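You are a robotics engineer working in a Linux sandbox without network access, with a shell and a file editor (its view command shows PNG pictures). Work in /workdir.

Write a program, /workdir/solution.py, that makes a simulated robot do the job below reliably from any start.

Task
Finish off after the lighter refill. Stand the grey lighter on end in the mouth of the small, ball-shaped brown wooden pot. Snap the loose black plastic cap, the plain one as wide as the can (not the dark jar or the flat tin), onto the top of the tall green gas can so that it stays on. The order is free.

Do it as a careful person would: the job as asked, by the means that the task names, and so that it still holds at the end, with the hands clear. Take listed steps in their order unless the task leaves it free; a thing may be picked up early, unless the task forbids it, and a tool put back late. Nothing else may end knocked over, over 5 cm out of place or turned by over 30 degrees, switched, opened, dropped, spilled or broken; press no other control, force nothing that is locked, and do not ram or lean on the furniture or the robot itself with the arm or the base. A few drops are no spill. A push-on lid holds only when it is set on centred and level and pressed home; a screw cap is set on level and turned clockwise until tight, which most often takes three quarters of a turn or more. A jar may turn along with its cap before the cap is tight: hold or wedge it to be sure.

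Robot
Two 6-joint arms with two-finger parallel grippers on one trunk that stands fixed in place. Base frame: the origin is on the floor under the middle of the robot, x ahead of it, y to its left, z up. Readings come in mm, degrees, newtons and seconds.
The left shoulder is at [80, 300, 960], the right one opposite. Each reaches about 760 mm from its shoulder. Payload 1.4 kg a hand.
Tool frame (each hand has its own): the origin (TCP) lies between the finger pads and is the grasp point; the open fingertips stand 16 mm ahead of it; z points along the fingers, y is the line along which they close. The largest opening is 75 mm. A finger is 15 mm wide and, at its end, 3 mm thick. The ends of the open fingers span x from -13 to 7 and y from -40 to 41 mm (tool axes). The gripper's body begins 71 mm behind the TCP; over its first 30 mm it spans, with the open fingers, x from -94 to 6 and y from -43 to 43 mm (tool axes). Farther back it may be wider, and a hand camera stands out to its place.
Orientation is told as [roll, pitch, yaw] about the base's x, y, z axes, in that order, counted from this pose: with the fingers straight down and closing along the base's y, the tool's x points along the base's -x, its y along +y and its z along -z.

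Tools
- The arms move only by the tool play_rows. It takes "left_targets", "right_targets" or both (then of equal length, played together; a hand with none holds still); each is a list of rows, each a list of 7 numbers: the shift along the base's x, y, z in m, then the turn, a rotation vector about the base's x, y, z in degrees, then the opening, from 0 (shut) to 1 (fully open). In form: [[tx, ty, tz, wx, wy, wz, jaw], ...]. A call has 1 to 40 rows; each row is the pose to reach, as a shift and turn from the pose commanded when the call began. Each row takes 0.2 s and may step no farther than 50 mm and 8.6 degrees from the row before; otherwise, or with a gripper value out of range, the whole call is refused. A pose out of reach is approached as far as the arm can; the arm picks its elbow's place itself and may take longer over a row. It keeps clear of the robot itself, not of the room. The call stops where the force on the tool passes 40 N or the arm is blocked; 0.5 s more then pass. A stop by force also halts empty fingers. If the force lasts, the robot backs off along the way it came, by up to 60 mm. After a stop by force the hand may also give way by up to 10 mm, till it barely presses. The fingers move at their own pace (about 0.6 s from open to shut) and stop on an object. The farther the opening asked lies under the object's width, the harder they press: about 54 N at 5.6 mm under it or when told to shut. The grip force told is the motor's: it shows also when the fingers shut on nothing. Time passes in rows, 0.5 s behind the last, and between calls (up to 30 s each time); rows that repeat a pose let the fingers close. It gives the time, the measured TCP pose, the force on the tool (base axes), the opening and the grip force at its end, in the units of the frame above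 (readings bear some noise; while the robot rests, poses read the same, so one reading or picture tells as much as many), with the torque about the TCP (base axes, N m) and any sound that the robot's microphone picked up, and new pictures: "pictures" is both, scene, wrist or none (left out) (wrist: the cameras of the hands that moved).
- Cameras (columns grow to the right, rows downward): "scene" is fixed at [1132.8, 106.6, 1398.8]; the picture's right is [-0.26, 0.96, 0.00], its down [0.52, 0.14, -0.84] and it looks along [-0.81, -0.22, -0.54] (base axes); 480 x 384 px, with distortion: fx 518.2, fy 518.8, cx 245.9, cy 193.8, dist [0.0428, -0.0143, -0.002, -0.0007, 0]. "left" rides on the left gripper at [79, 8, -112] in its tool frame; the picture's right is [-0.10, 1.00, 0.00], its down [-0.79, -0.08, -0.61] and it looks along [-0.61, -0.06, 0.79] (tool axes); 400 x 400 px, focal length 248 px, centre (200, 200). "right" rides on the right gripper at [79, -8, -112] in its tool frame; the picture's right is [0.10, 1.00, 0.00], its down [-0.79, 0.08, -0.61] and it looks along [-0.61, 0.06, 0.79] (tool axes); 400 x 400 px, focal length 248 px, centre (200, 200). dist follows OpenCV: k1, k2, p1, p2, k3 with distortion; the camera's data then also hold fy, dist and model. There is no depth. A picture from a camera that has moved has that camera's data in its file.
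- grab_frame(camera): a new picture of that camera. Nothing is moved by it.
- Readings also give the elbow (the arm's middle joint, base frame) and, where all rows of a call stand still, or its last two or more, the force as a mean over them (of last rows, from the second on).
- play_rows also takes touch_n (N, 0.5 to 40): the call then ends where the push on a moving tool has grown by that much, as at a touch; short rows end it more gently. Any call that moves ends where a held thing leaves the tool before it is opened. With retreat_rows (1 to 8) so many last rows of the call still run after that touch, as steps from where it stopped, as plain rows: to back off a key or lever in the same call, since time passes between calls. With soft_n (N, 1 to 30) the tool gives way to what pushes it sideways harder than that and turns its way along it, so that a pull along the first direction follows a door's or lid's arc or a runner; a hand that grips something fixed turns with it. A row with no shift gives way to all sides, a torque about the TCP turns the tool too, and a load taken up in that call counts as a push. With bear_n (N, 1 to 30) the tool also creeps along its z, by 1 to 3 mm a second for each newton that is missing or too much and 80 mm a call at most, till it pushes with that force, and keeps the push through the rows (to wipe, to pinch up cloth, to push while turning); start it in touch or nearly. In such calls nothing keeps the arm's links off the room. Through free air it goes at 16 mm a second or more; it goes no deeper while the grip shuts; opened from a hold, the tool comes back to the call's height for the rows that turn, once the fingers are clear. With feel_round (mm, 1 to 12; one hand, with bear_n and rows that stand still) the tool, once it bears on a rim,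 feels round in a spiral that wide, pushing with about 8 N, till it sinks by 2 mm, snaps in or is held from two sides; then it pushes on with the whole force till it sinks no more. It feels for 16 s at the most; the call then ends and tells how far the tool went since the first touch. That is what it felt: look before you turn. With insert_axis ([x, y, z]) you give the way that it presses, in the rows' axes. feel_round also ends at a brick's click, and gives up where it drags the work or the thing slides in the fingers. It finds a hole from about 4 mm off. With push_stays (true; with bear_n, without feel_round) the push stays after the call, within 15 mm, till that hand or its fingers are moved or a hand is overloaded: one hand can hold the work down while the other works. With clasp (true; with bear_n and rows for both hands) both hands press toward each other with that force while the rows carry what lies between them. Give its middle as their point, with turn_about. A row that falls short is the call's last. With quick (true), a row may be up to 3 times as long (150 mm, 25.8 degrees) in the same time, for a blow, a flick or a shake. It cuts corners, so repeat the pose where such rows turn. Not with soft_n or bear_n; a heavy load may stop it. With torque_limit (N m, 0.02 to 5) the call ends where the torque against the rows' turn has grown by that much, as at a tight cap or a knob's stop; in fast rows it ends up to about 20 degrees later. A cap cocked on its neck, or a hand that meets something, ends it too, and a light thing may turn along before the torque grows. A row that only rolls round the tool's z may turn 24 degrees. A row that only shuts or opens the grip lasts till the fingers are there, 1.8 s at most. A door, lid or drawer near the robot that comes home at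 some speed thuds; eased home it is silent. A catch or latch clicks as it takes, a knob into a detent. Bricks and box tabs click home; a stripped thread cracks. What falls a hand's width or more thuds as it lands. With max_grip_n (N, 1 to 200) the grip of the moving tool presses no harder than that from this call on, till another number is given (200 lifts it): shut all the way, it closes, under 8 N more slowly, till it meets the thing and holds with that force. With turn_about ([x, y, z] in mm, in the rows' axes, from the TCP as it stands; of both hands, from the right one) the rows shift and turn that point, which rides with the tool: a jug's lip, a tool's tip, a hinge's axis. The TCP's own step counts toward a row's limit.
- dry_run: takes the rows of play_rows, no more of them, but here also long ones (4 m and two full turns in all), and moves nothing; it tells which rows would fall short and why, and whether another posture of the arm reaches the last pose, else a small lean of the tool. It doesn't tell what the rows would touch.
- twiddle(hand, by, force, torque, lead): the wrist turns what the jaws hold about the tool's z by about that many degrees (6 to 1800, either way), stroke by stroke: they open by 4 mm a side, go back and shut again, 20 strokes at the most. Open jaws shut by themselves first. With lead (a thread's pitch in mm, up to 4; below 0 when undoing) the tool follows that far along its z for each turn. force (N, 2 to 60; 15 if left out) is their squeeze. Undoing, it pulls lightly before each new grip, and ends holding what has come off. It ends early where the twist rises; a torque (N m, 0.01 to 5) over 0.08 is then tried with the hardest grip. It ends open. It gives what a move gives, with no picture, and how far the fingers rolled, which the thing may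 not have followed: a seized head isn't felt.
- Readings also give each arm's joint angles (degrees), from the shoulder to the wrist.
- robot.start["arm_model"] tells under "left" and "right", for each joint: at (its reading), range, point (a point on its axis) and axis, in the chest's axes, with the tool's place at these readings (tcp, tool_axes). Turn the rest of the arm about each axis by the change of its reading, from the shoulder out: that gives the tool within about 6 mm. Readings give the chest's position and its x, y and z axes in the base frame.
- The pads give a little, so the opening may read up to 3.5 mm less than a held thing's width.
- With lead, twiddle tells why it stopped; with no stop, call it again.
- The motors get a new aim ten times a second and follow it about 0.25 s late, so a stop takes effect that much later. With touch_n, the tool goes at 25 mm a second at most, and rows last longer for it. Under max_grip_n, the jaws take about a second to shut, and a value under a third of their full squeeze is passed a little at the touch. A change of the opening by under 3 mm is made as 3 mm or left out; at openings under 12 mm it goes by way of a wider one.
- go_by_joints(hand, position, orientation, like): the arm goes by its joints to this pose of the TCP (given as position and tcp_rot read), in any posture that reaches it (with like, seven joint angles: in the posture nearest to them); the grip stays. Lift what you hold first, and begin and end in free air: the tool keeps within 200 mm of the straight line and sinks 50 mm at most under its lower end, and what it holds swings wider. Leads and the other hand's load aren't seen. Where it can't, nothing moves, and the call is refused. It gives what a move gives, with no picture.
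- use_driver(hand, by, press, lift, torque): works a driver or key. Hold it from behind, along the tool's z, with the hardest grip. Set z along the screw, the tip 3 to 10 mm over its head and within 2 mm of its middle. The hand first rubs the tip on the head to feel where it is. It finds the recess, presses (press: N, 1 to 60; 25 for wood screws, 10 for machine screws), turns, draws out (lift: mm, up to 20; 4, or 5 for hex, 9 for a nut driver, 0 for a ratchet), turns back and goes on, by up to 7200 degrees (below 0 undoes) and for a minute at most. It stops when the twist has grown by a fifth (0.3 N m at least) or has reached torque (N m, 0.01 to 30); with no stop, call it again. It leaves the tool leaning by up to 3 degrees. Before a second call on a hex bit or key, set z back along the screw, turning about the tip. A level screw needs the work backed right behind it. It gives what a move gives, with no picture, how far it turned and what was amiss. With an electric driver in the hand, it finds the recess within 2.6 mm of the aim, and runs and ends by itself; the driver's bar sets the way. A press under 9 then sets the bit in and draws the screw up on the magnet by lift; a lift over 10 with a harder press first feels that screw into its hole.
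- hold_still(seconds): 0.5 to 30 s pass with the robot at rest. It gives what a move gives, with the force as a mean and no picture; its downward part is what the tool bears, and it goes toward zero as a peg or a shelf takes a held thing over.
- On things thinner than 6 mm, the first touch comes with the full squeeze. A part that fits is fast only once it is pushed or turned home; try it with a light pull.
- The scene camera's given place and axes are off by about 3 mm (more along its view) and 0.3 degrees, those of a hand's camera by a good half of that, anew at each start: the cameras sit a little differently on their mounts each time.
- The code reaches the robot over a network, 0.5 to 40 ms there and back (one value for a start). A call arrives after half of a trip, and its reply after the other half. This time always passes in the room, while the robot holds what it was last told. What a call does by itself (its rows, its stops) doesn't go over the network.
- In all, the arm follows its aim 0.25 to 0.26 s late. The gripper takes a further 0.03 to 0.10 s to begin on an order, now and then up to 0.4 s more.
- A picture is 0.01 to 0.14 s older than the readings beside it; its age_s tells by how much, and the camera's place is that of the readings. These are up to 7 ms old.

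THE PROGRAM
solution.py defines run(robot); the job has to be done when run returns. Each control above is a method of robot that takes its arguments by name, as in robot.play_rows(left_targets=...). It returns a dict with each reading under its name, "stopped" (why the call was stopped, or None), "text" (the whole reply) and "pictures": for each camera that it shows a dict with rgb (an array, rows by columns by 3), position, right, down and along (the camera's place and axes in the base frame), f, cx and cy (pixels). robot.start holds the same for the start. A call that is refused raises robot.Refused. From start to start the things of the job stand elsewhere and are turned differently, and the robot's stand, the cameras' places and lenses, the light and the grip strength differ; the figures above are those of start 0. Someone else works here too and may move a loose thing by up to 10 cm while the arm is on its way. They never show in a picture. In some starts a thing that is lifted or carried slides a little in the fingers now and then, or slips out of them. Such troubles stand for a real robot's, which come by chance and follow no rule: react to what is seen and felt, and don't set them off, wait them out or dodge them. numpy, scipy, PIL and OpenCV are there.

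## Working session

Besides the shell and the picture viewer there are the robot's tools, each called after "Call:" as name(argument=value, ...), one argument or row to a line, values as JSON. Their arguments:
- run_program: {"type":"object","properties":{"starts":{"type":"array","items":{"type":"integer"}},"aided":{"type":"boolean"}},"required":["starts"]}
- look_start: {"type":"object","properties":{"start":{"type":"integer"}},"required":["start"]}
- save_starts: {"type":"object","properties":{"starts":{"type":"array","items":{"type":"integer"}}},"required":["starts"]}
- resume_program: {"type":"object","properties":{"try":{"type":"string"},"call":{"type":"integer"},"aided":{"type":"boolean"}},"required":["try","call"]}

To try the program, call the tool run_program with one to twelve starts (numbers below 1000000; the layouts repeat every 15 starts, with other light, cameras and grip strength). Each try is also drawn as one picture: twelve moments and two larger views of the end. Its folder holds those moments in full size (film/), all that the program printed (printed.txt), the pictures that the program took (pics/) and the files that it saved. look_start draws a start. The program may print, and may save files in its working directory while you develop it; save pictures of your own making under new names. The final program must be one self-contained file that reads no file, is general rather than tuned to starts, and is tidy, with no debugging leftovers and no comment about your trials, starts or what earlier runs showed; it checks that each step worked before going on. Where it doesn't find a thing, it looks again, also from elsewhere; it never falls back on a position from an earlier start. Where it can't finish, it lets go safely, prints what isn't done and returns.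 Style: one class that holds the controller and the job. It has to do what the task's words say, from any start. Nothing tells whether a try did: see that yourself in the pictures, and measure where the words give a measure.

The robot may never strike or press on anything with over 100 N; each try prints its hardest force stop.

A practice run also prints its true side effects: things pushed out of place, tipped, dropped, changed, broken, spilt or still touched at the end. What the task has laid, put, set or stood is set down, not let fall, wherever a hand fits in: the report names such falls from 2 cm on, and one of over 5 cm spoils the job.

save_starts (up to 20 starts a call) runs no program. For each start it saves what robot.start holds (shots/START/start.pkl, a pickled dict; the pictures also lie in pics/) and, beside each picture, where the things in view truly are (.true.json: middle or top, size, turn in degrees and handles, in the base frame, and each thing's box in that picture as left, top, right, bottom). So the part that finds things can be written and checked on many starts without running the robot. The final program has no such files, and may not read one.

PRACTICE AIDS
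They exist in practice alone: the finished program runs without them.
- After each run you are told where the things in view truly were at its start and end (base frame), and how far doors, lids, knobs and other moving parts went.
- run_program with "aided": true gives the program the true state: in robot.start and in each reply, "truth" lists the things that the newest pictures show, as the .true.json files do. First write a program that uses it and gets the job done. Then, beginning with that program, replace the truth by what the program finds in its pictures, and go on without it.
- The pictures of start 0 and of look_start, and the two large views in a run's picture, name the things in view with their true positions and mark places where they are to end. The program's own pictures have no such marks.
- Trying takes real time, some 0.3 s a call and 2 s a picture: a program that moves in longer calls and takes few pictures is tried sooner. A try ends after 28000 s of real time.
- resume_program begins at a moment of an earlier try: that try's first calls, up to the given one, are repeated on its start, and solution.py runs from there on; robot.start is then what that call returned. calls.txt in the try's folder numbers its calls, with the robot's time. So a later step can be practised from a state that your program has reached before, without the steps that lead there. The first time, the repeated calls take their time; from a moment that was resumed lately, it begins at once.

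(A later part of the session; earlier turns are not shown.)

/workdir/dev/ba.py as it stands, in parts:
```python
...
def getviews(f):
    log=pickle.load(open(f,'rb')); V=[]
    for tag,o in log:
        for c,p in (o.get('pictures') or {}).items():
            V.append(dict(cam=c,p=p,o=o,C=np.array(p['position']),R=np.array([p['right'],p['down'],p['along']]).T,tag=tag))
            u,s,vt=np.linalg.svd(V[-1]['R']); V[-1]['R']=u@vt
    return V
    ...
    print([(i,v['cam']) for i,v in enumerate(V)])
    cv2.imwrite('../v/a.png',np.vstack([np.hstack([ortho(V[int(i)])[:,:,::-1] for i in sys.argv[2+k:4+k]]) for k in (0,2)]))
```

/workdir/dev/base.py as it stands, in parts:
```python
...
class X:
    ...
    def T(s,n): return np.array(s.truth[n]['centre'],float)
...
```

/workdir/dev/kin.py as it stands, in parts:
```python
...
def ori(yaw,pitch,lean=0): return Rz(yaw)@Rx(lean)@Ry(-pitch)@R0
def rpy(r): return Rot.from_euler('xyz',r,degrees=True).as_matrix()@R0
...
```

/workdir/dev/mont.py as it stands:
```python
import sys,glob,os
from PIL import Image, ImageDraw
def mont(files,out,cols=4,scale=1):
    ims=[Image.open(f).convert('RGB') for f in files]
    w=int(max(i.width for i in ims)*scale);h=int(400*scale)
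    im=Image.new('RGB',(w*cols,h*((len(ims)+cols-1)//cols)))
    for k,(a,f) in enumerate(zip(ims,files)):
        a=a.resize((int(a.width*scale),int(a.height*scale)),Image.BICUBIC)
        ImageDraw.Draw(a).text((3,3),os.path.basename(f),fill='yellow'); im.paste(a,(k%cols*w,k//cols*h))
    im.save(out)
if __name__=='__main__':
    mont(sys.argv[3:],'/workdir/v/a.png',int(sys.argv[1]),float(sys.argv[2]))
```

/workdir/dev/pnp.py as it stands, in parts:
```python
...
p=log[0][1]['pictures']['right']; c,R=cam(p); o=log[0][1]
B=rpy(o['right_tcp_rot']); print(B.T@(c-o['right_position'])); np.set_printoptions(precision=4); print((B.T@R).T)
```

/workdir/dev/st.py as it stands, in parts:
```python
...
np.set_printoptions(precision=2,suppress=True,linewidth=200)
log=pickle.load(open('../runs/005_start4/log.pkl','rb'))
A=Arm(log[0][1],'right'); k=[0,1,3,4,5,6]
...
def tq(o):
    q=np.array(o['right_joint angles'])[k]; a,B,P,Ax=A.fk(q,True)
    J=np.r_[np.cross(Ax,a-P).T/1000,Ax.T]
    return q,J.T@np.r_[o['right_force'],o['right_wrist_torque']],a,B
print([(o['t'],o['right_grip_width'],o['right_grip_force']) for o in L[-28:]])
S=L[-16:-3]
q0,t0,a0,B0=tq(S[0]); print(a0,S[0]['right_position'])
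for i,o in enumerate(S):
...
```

View /workdir/v/a.png

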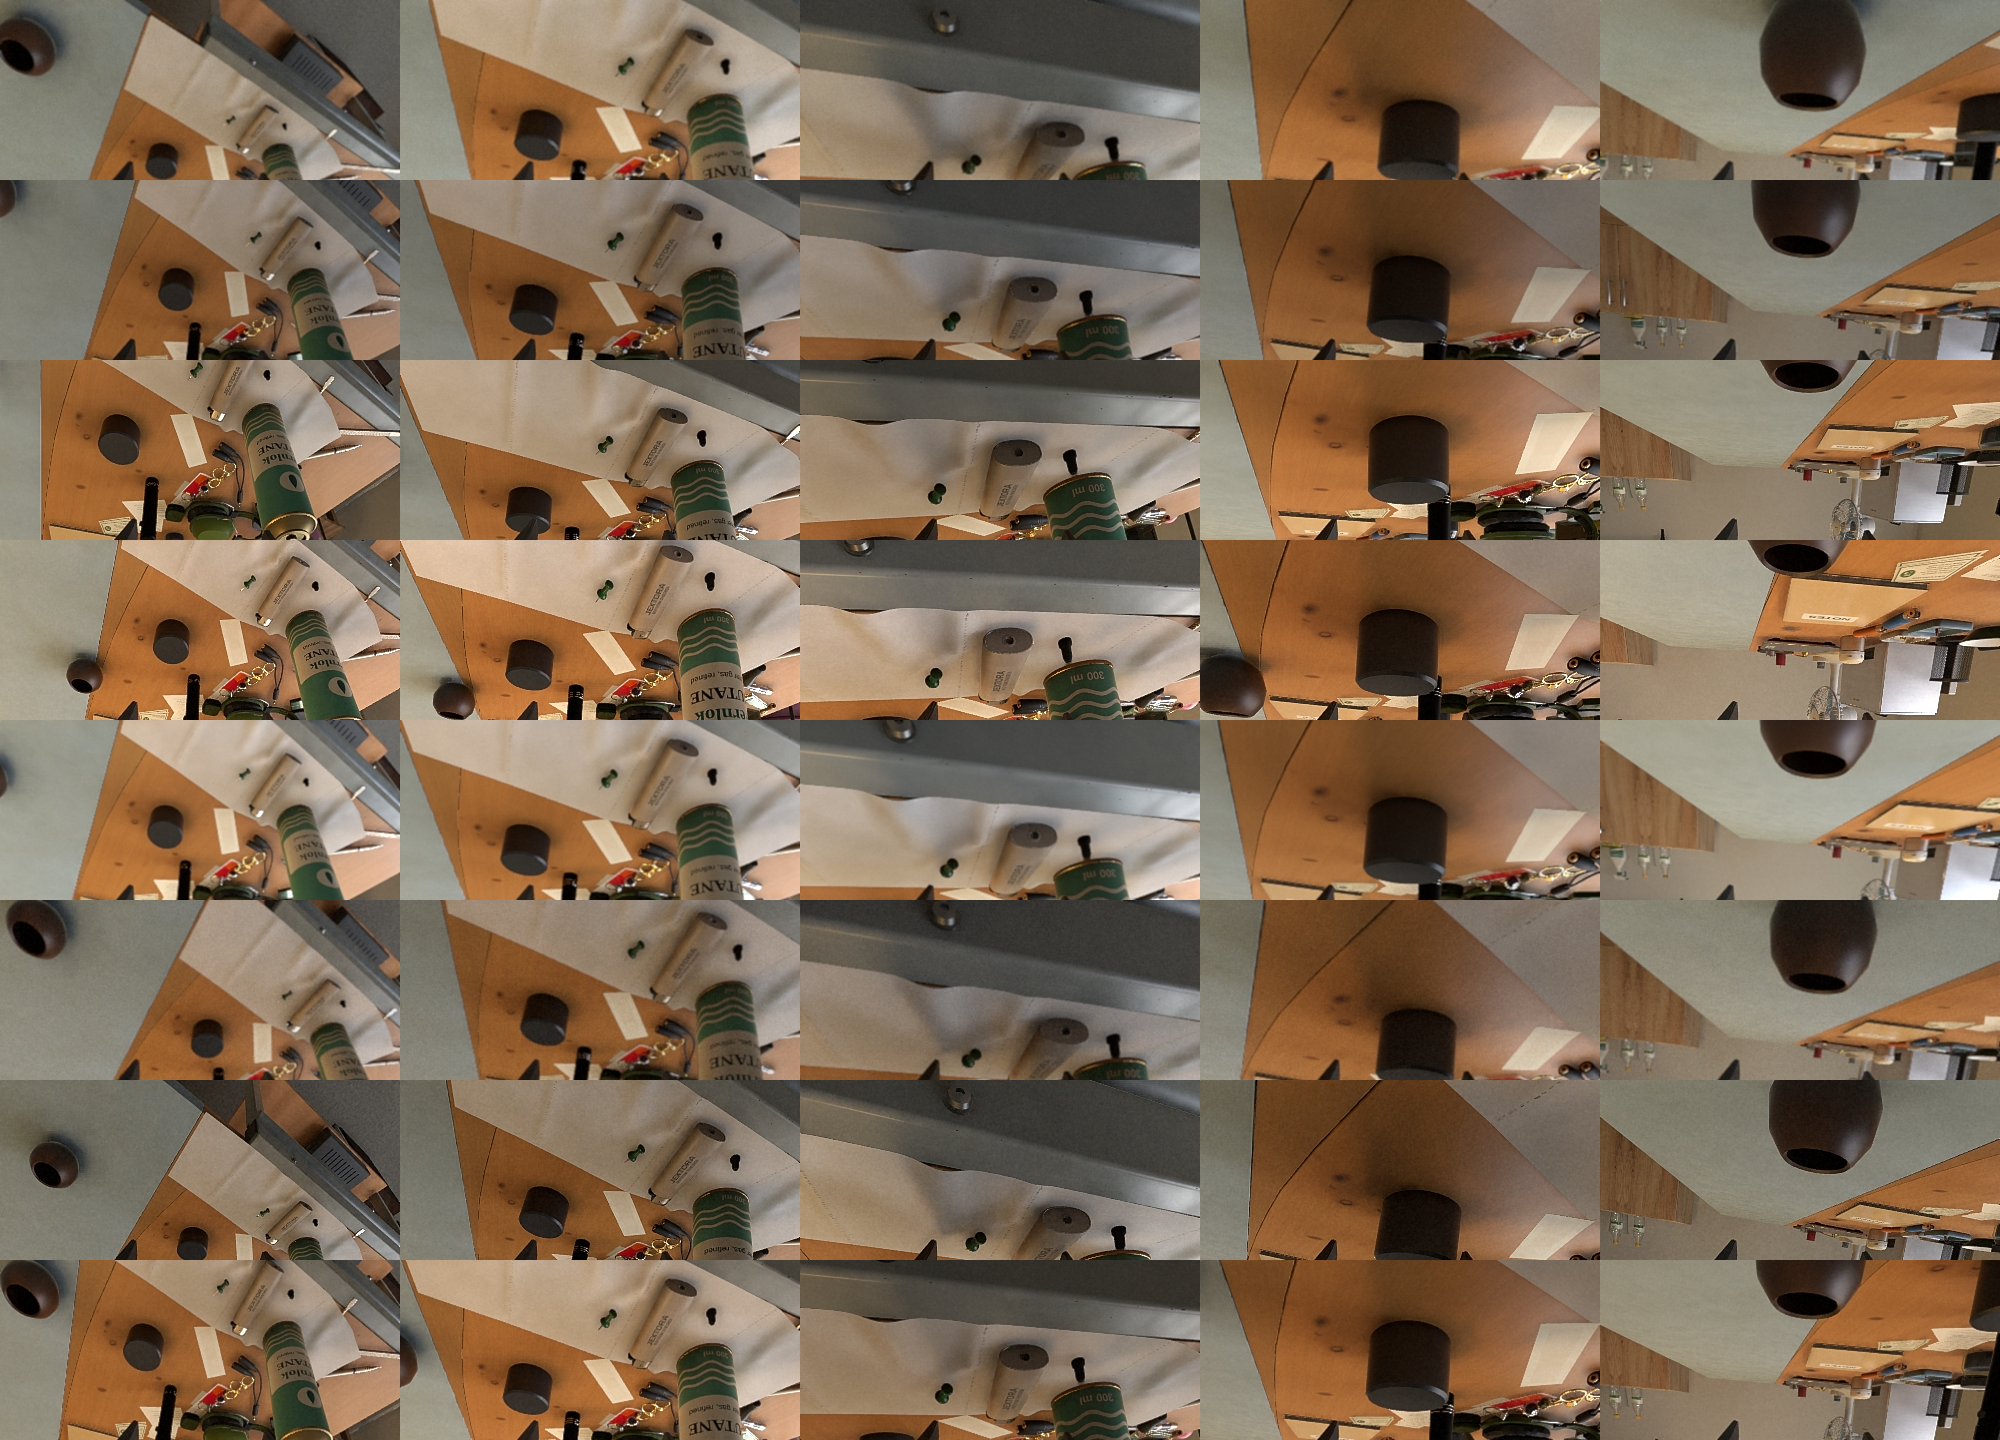

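```bash
cd /workdir
cd dev; cat > vis0.py <<'E'
from ba import *
def mkview(v):
    p=v['p']; img=p['rgb']
    K=np.array([[p['f'],0,p['cx']-.5],[0,p.get('fy',p['f']),p['cy']-.5],[0,0,1]])
    if 'dist' in p: img=cv2.undistort(img,K,np.array(p['dist']))
    v['K']=K; v['img']=img; v['lin']=np.sqrt(img.astype(np.float32)+8)
    v['mask']=np.ones(img.shape[:2],np.uint8)
    if v['cam']!='scene': v['mask'][150:]=0
    if v['cam']!='scene': v['mask'][:200,140:210]=1 if v['o'][v['cam']+'_grip_width']>60 else v['mask'][:200,140:210]
    return v
def proj(v,X,C=None,R=None):
    Y=(X-(v['C'] if C is None else C))@(v['R'] if R is None else R)
    return (Y[...,:2]/np.maximum(Y[...,2:],5))*[v['K'][0,0],v['K'][1,1]]+v['K'][:2,2]
AZ=np.linspace(0,2*np.pi,72,endpoint=False)
def lathe(prof): return np.concatenate([np.c_[r*np.cos(AZ),r*np.sin(AZ),AZ*0+z] for r,z in prof])
E
python3 - <<'E'
from vis0 import *
for s in (0,13,2):
  for v in getviews(f'../runs/010_start{s}/log.pkl'):
    if v['tag'] in ('L130','L60','L42','K50','P100'): print(s,v['tag'],v['o']['right_position'],v['o']['right_tcp_rot'],v['o']['right_joint angles'])
# gripper pictures for the mask
V=[v for v in getviews('../runs/005_start4/log.pkl') if v['cam']=='right']
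ims=[]
for v in (V[0],V[2],V[4]):
    im=cv2.resize((255*(v['p']['rgb'][140:340,:,::-1]/255.)**.6).astype(np.uint8),None,fx=3,fy=3,interpolation=cv2.INTER_CUBIC)
    for x in range(0,400,20): cv2.line(im,(x*3,0),(x*3,8),(0,255,255)); cv2.putText(im,str(x),(x*3,20),0,.35,(0,255,255))
    for y in range(140,340,20): cv2.line(im,(0,(y-140)*3),(8,(y-140)*3),(0,255,255)); cv2.putText(im,str(y),(10,(y-140)*3+4),0,.35,(0,255,255))
    ims.append(im); print(v['o']['right_grip_width'])
    B=rpy(v['o']['right_tcp_rot']); print(B.T@(v['C']-v['o']['right_position']))
cv2.imwrite('../v/a.png',np.vstack(ims))
E
```

```text
0 L130 [511.4, -3.5, 908.5] [0.5, -35.5, 14.8] [35.4, 40.3, 0.0, 70.5, 35.3, 101.3, 17.0]
0 L60 [512.0, 28.5, 826.2] [12.7, -41.3, 1.6] [37.4, 44.3, 0.0, 86.9, 7.2, 101.4, 26.7]
0 L42 [517.7, 33.2, 802.6] [12.4, -40.3, 1.8] [37.4, 48.8, 0.0, 84.1, 6.5, 101.2, 26.9]
0 K50 [641.7, -57.1, 829.4] [-0.1, -48.5, 23.0] [22.6, 56.9, 0.0, 66.0, 8.7, 89.8, -0.2]
0 P100 [562.8, -250.7, 878.3] [0.0, -63.9, 5.7] [5.6, 24.4, 0.0, 123.9, -32.2, 89.8, -0.1]
13 L130 [507.4, 45.9, 901.6] [0.3, -34.9, 15.2] [40.2, 49.0, 0.0, 56.6, 42.0, 103.8, 20.9]
13 L60 [517.6, 80.7, 833.4] [13.3, -41.5, 0.8] [41.6, 51.8, 0.0, 71.4, 15.6, 104.3, 30.3]
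13 L42 [518.6, 82.6, 801.0] [12.1, -40.3, 1.7] [41.7, 56.2, 0.0, 70.0, 14.0, 104.2, 30.4]
13 K50 [639.4, -6.4, 824.0] [0.0, -48.1, 26.8] [26.9, 63.1, 0.0, 54.9, 13.8, 90.1, 0.0]
13 P100 [635.8, -224.9, 884.9] [-0.6, -65.3, 8.4] [7.4, 36.3, 0.0, 103.2, -24.8, 89.7, -0.4]
2 L130 [454.9, -61.0, 885.5] [-1.1, -32.7, 15.5] [33.6, 26.1, 0.0, 97.1, 25.6, 100.7, 15.4]
2 L60 [469.0, -19.2, 843.4] [14.6, -43.0, 0.0] [35.8, 29.7, 0.0, 109.1, -2.7, 100.5, 25.8]
2 L42 [470.6, -13.4, 804.8] [13.1, -41.1, 1.1] [36.2, 36.3, 0.0, 107.3, -5.3, 100.6, 26.2]
2 K50 [587.9, -107.7, 825.4] [0.1, -47.6, 20.3] [19.9, 43.0, 0.0, 92.7, -3.2, 89.6, -0.2]
2 P100 [578.7, -263.8, 882.3] [-0.2, -65.0, 4.3] [4.0, 26.3, 0.0, 120.7, -32.0, 89.9, -0.1]
75.1
[  78.7   -6.9 -111.4]
38.1
[  78.3   -7.  -111.2]
0.0
[  78.2   -7.1 -111.5]
```

View /workdir/v/a.png

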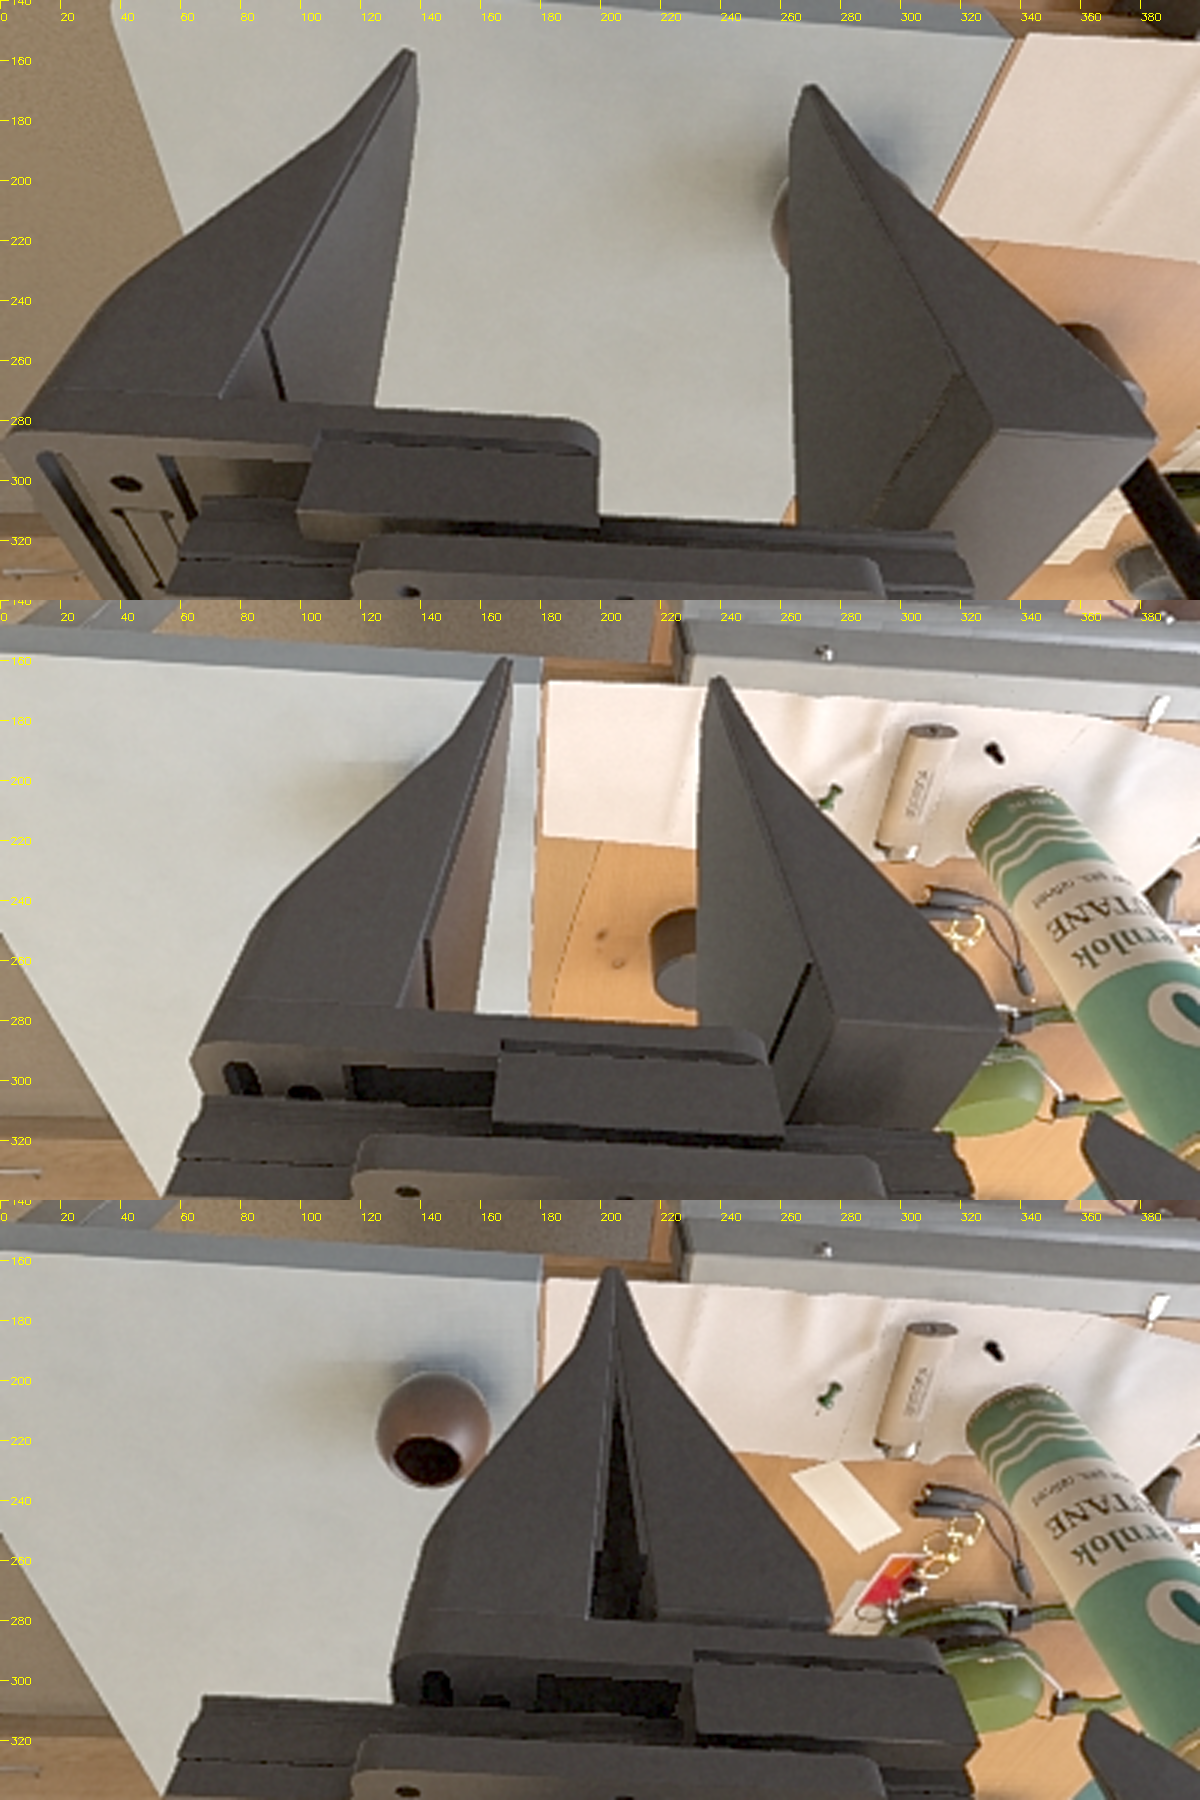

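```bash
cd /workdir && ls && ls dev runs && cat dev/kin.py dev/base.py dev/ba.py dev/vis0.py dev/mont.py dev/e5.py
```

```text
dev
pics
runs
shots
solution.py
start0
v
dev:
ba.py
base.py
e1.py
e2.py
e3.py
e4.py
e5.py
fr.py
kin.py
mont.py
ov.py
pnp.py
r1.py
st.py
vis0.py

runs:
002_start1
003_start3
004_start3
005_start4
006_start4
007_start4
008_start4
009_start16
010_start0
010_start1
010_start10
010_start13
010_start14
010_start2
010_start5
010_start7
import numpy as np, pickle
from scipy.spatial.transform import Rotation as Rot
R0=np.diag([-1.,1,-1])
def rv(v): return Rot.from_rotvec(v).as_matrix()
def Rz(a): return rv([0,0,np.radians(a)])
def Ry(a): return rv([0,np.radians(a),0])
def Rx(a): return rv([np.radians(a),0,0])
def ori(yaw,pitch,lean=0): return Rz(yaw)@Rx(lean)@Ry(-pitch)@R0
def rpy(r): return Rot.from_euler('xyz',r,degrees=True).as_matrix()@R0
class Arm:
    def __init__(s,start,h):
        m=start['arm_model'][h]; k=[0,1,3,4,5,6]
        s.at=np.array(m['at'])[k]; s.rng=np.array(m['range'])[k]
        s.pt=np.array(m['point'])[k]+start['chest position']; s.ax=np.array(m['axis'])[k]
        s.ax/=np.linalg.norm(s.ax,axis=1)[:,None]
        s.tcp=np.array(m['tcp'])+start['chest position']; s.R=np.array(m['tool_axes']).T
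    def fk(s,q,full=False):
        R=np.eye(3); t=np.zeros(3); P=[];A=[]
        for i in range(6):
            P.append(R@s.pt[i]+t); A.append(R@s.ax[i])
            r=rv(s.ax[i]*np.radians(q[i]-s.at[i]))
            t=t+R@(s.pt[i]-r@s.pt[i]); R=R@r
        p=R@s.tcp+t
        if full: return p,R@s.R,np.array(P),np.array(A)
        return p,R@s.R
    def ik(s,p,R,q=None):
        q=s.at.copy() if q is None else np.array(q,float)
        for it in range(60):
            a,B,P,A=s.fk(q,True)
            e=np.r_[p-a,200*Rot.from_matrix(R@B.T).as_rotvec()]
            if np.linalg.norm(e)<0.05: break
            J=np.r_[np.cross(A,a-P).T,200*A.T]
            d=np.degrees(np.linalg.solve(J.T@J+100*np.eye(6),J.T@e))
            d*=min(1,20/np.abs(d).max())
            q=np.clip(q+d,s.rng[:,0],s.rng[:,1])
        return q,np.linalg.norm(e)
import time
class X:
    def __init__(s,robot):
        s.r=robot; s.last=robot.start; s.arm={h:Arm(robot.start,h) for h in ('left','right')}
        s.jaw={'left':1.,'right':1.}; s.log=[]; s.truth={}
        s.note(robot.start)
    def note(s,o,tag=''):
        if 'left_position' in o: s.last=o
        else: o={**s.last,**o}
        tr=o.get('truth')
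        if tr:
            for t in (tr['things'] if isinstance(tr,dict) else tr): s.truth[t['name']]=t
        s.log.append((tag,o)); return o
    def pose(s,h): return np.array(s.last[h+'_position']),rpy(s.last[h+'_tcp_rot'])
    def T(s,n): return np.array(s.truth[n]['centre'],float)
    def rel(s,h,d,w=(0,0,0),jaw=None,step=40,hold=0,**k):
        d=np.array(d,float);w=np.array(w,float)
        if jaw is not None: s.jaw[h]=jaw
        n=max(1,int(np.ceil(max(np.linalg.norm(d)/step,np.linalg.norm(w)/7))))
        rows=[[*(d*(i+1)/n/1000),*(w*(i+1)/n),s.jaw[h]] for i in range(n)]
        rows+=rows[-1:]*hold
        o=s.note(s.r.play_rows(**{h+'_targets':rows},**k))
        if o['stopped']: print('STOP',o['stopped'])
        return o
    def go(s,h,p,R,n=1,**k):
        for i in range(n):
            a,B=s.pose(h)
            s.rel(h,np.array(p)-a,Rot.from_matrix(R@B.T).as_rotvec(degrees=True),**k)
            a,B=s.pose(h)
            print('go',h,np.round(p),'err',np.round(a-p,1),np.round(Rot.from_matrix(B@R.T).as_rotvec(degrees=True),1),'F',s.last[h+'_force'],s.last[h+'_joint angles'])
    def pic(s,c,tag=''):
        return s.note(s.r.grab_frame(camera=c),tag)
    def save(s): pickle.dump(s.log,open('log.pkl','wb'))
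    def q(s,h): return np.array(s.last[h+'_joint angles'])[[0,1,3,4,5,6]]
    def extra(s):
        return [l for l in s.last['text'].split('\n') if not l.startswith(('left_','right_','chest','t:')) and 'joints allow' not in l]
KP=np.array([80,80,80,10,10,10.])
def press(x,h,Fs,tip=(4,0,16)):
    A=x.arm[h]; q0=x.q(h); a0,B0,P,Ax=A.fk(q0,True); c=a0+B0@tip
    J=np.cross(Ax,c-P)/1000
    pa,pB=a0,B0; r0=x.pose(h)[0]
    for F in Fs:
        dq=np.degrees(J@[0,0,-F]/KP); a,B=A.fk(q0+dq)
        o=x.rel(h,a-pa,Rot.from_matrix(B@pB.T).as_rotvec(degrees=True),step=10); pa,pB=a,B
        print(F,np.round(a-a0),np.round(x.pose(h)[0]-r0,1),x.last[h+'_tcp_rot'],x.last[h+'_force'],x.T('can cap'),x.truth['can cap']['tilt'],x.T('butane can'),x.truth['paper tissue strip']['top_z'],x.extra())
        if o.get('heard') and F>0: press.done=True; Fs[Fs.index(F)+1:]=[F*.66,F*.33,0]
        if o['stopped']: break
def qpress(x,h,Fs,tip=(4,0,16),lift=12,**k):
    A=x.arm[h]; q0=x.q(h); a0,B0,P,Ax=A.fk(q0,True); c=a0+B0@tip
    J=np.cross(Ax,c-P)/1000; rows=[]
    for F in Fs:
        a,B=A.fk(q0+np.degrees(J@[0,0,-F]/KP))
        rows.append([*((a-a0)/1000),*Rot.from_matrix(B@B0.T).as_rotvec(degrees=True),0])
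    rows.append([0,0,lift/1000,0,0,0,0])
    o=x.note(x.r.play_rows(**{h+'_targets':rows},**k))
    print(Fs,x.pose(h)[0],o['stopped'],x.extra()); rep(x)
def rep(x):
    for n in ('butane can','can cap','thick filling nozzle','push pin','pocket lighter'):
        t=x.truth.get(n)
        if t: print('  ',n[:12],t['centre'],t['yaw'],t['tilt'],end='')
    print('  tissue',x.truth['paper tissue strip']['top_z'],x.truth['paper tissue strip']['lies_open'])
# offline reference: SIFT bundle adjustment over the wrist and scene pictures of one run
from kin import *
import sys,cv2
from scipy.optimize import least_squares
from scipy.sparse import lil_matrix
np.set_printoptions(precision=1,suppress=True,linewidth=200)
def getviews(f):
    log=pickle.load(open(f,'rb')); V=[]
    for tag,o in log:
        for c,p in (o.get('pictures') or {}).items():
            V.append(dict(cam=c,p=p,o=o,C=np.array(p['position']),R=np.array([p['right'],p['down'],p['along']]).T,tag=tag))
            u,s,vt=np.linalg.svd(V[-1]['R']); V[-1]['R']=u@vt
    return V
def norm(p,uv):
    K=np.array([[p['f'],0,p['cx']-.5],[0,p.get('fy',p['f']),p['cy']-.5],[0,0,1]])
    return cv2.undistortPoints(uv.reshape(-1,1,2).astype(np.float64),K,np.array(p.get('dist',np.zeros(5)))).reshape(-1,2)
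def ortho(v,s=1.):
    xs=np.arange(400,900,s); ys=np.arange(-450,350,s); X,Y=np.meshgrid(xs,ys,indexing='ij')
    P=(np.stack([X,Y,X*0+760.5],-1)-v['C'])@v['R']; p=v['p']; z=np.maximum(P[...,2],1)
    a,b=P[...,0]/z,P[...,1]/z
    if 'dist' in p:
        k1,k2,p1,p2,_=p['dist']; r2=np.minimum(a*a+b*b,1); k=1+k1*r2+k2*r2*r2
        a,b=a*k+2*p1*a*b+p2*(r2+2*a*a),b*k+p1*(r2+2*b*b)+2*p2*a*b
    u=(a*p['f']+p['cx']-.5).astype(np.float32); w=(b*p.get('fy',p['f'])+p['cy']-.5).astype(np.float32)
    return cv2.remap(p['rgb'],u,w,cv2.INTER_CUBIC)
if __name__=='__main__':
    V=getviews(sys.argv[1])
    print([(i,v['cam']) for i,v in enumerate(V)])
    cv2.imwrite('../v/a.png',np.vstack([np.hstack([ortho(V[int(i)])[:,:,::-1] for i in sys.argv[2+k:4+k]]) for k in (0,2)]))
from ba import *
def mkview(v):
    p=v['p']; img=p['rgb']
    K=np.array([[p['f'],0,p['cx']-.5],[0,p.get('fy',p['f']),p['cy']-.5],[0,0,1]])
    if 'dist' in p: img=cv2.undistort(img,K,np.array(p['dist']))
    v['K']=K; v['img']=img; v['lin']=np.sqrt(img.astype(np.float32)+8)
    v['mask']=np.ones(img.shape[:2],np.uint8)
    if v['cam']!='scene': v['mask'][150:]=0
    if v['cam']!='scene': v['mask'][:200,140:210]=1 if v['o'][v['cam']+'_grip_width']>60 else v['mask'][:200,140:210]
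    return v
def proj(v,X,C=None,R=None):
    Y=(X-(v['C'] if C is None else C))@(v['R'] if R is None else R)
    return (Y[...,:2]/np.maximum(Y[...,2:],5))*[v['K'][0,0],v['K'][1,1]]+v['K'][:2,2]
AZ=np.linspace(0,2*np.pi,72,endpoint=False)
def lathe(prof): return np.concatenate([np.c_[r*np.cos(AZ),r*np.sin(AZ),AZ*0+z] for r,z in prof])
import sys,glob,os
from PIL import Image, ImageDraw
def mont(files,out,cols=4,scale=1):
    ims=[Image.open(f).convert('RGB') for f in files]
    w=int(max(i.width for i in ims)*scale);h=int(400*scale)
    im=Image.new('RGB',(w*cols,h*((len(ims)+cols-1)//cols)))
    for k,(a,f) in enumerate(zip(ims,files)):
        a=a.resize((int(a.width*scale),int(a.height*scale)),Image.BICUBIC)
        ImageDraw.Draw(a).text((3,3),os.path.basename(f),fill='yellow'); im.paste(a,(k%cols*w,k//cols*h))
    im.save(out)
if __name__=='__main__':
    mont(sys.argv[3:],'/workdir/v/a.png',int(sys.argv[1]),float(sys.argv[2]))
def run(robot):
    x=X(robot)
    import builtins; builtins.print=lambda *a,**k:None
    L=x.T('pocket lighter'); C=x.T('butane can'); P=x.T('small wooden pot'); K=C+[101,-163,0];K[2]=778
    h='right'
    az=lambda p,s=-300: np.degrees(np.arctan2(p[1]-s,p[0]-60))
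    x.go(h,[450,-220,1010],ori(10,15)); x.pic(h,'over1')
    x.go(h,[470,-70,1010],ori(25,20)); x.pic(h,'over2')
    x.go(h,L+[-20,-50,130],ori(15,35)); x.pic(h,'L130')
    x.go(h,L+[-15,-15,60],ori(10,42,10)); x.pic(h,'L60')
    x.go(h,L+[-5,-8,42],ori(10,42,10)); x.pic(h,'L42')
    x.go(h,L+[-20,-50,130],ori(15,35))
    x.go(h,K+[-40,-20,90],ori(az(K),48)); x.pic(h,'K90')
    x.go(h,K+[-10,-5,50],ori(az(K),48)); x.pic(h,'K50')
    x.go(h,K+[-90,-20,210],ori(az(K),50))
    x.go(h,C+[-60,-60,140],ori(az(C),50)); x.pic(h,'C140')
    x.go(h,[470,-200,1000],ori(10,40))
    x.go(h,P+[-50,0,130],ori(az(P),55)); x.pic(h,'P130')
    x.go(h,P+[0,0,100],ori(az(P),65)); x.pic(h,'P100')
    x.go(h,[470,-250,960],ori(20,20))
    x.go(h,[470,-270,900],ori(85,-25)); x.pic(h,'S')
    x.go(h,[400,-280,960],ori(0,0))
    h='left'
    x.go(h,[380,220,1030],ori(-20,15)); x.pic(h,'lover')
    x.go(h,C+[-15,5,170],ori(az(C,300),28),jaw=0); x.pic(h,'lC')
    x.go(h,[380,220,1030],ori(-20,15)); x.pic('scene','end')
    x.save()
```

View /workdir/start0/pics/000_scene.png

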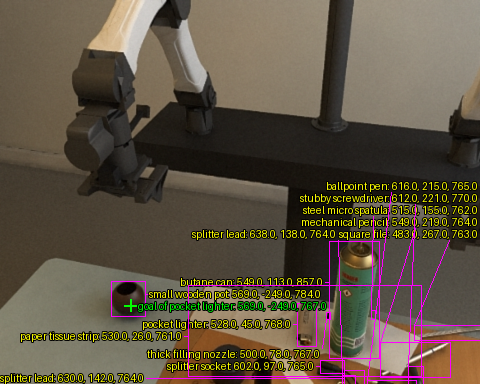

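```bash
cd /workdir/dev && cat > sheet.py <<'E'
from ba import *
V=getviews(sys.argv[1]); cols=int(sys.argv[2]) if len(sys.argv)>2 else 4
sel=[int(a) for a in sys.argv[3:]] or range(len(V))
ims=[]
for i in sel:
    v=V[i]; im=cv2.resize(v['p']['rgb'][:,:,::-1],(400,400)) .copy()
    cv2.putText(im,f"{i} {v['cam']} {v['tag']}",(3,14),0,.5,(0,255,255)); ims.append(im)
while len(ims)%cols: ims.append(ims[0]*0)
cv2.imwrite('../v/a.png',np.vstack([np.hstack(ims[i:i+cols]) for i in range(0,len(ims),cols)]))
E
python sheet.py ../runs/010_start5/log.pkl 4 1 2 3 4 5 6 7 8 9 10 11 12 13 14 15 16
```

```text
(no output)
```

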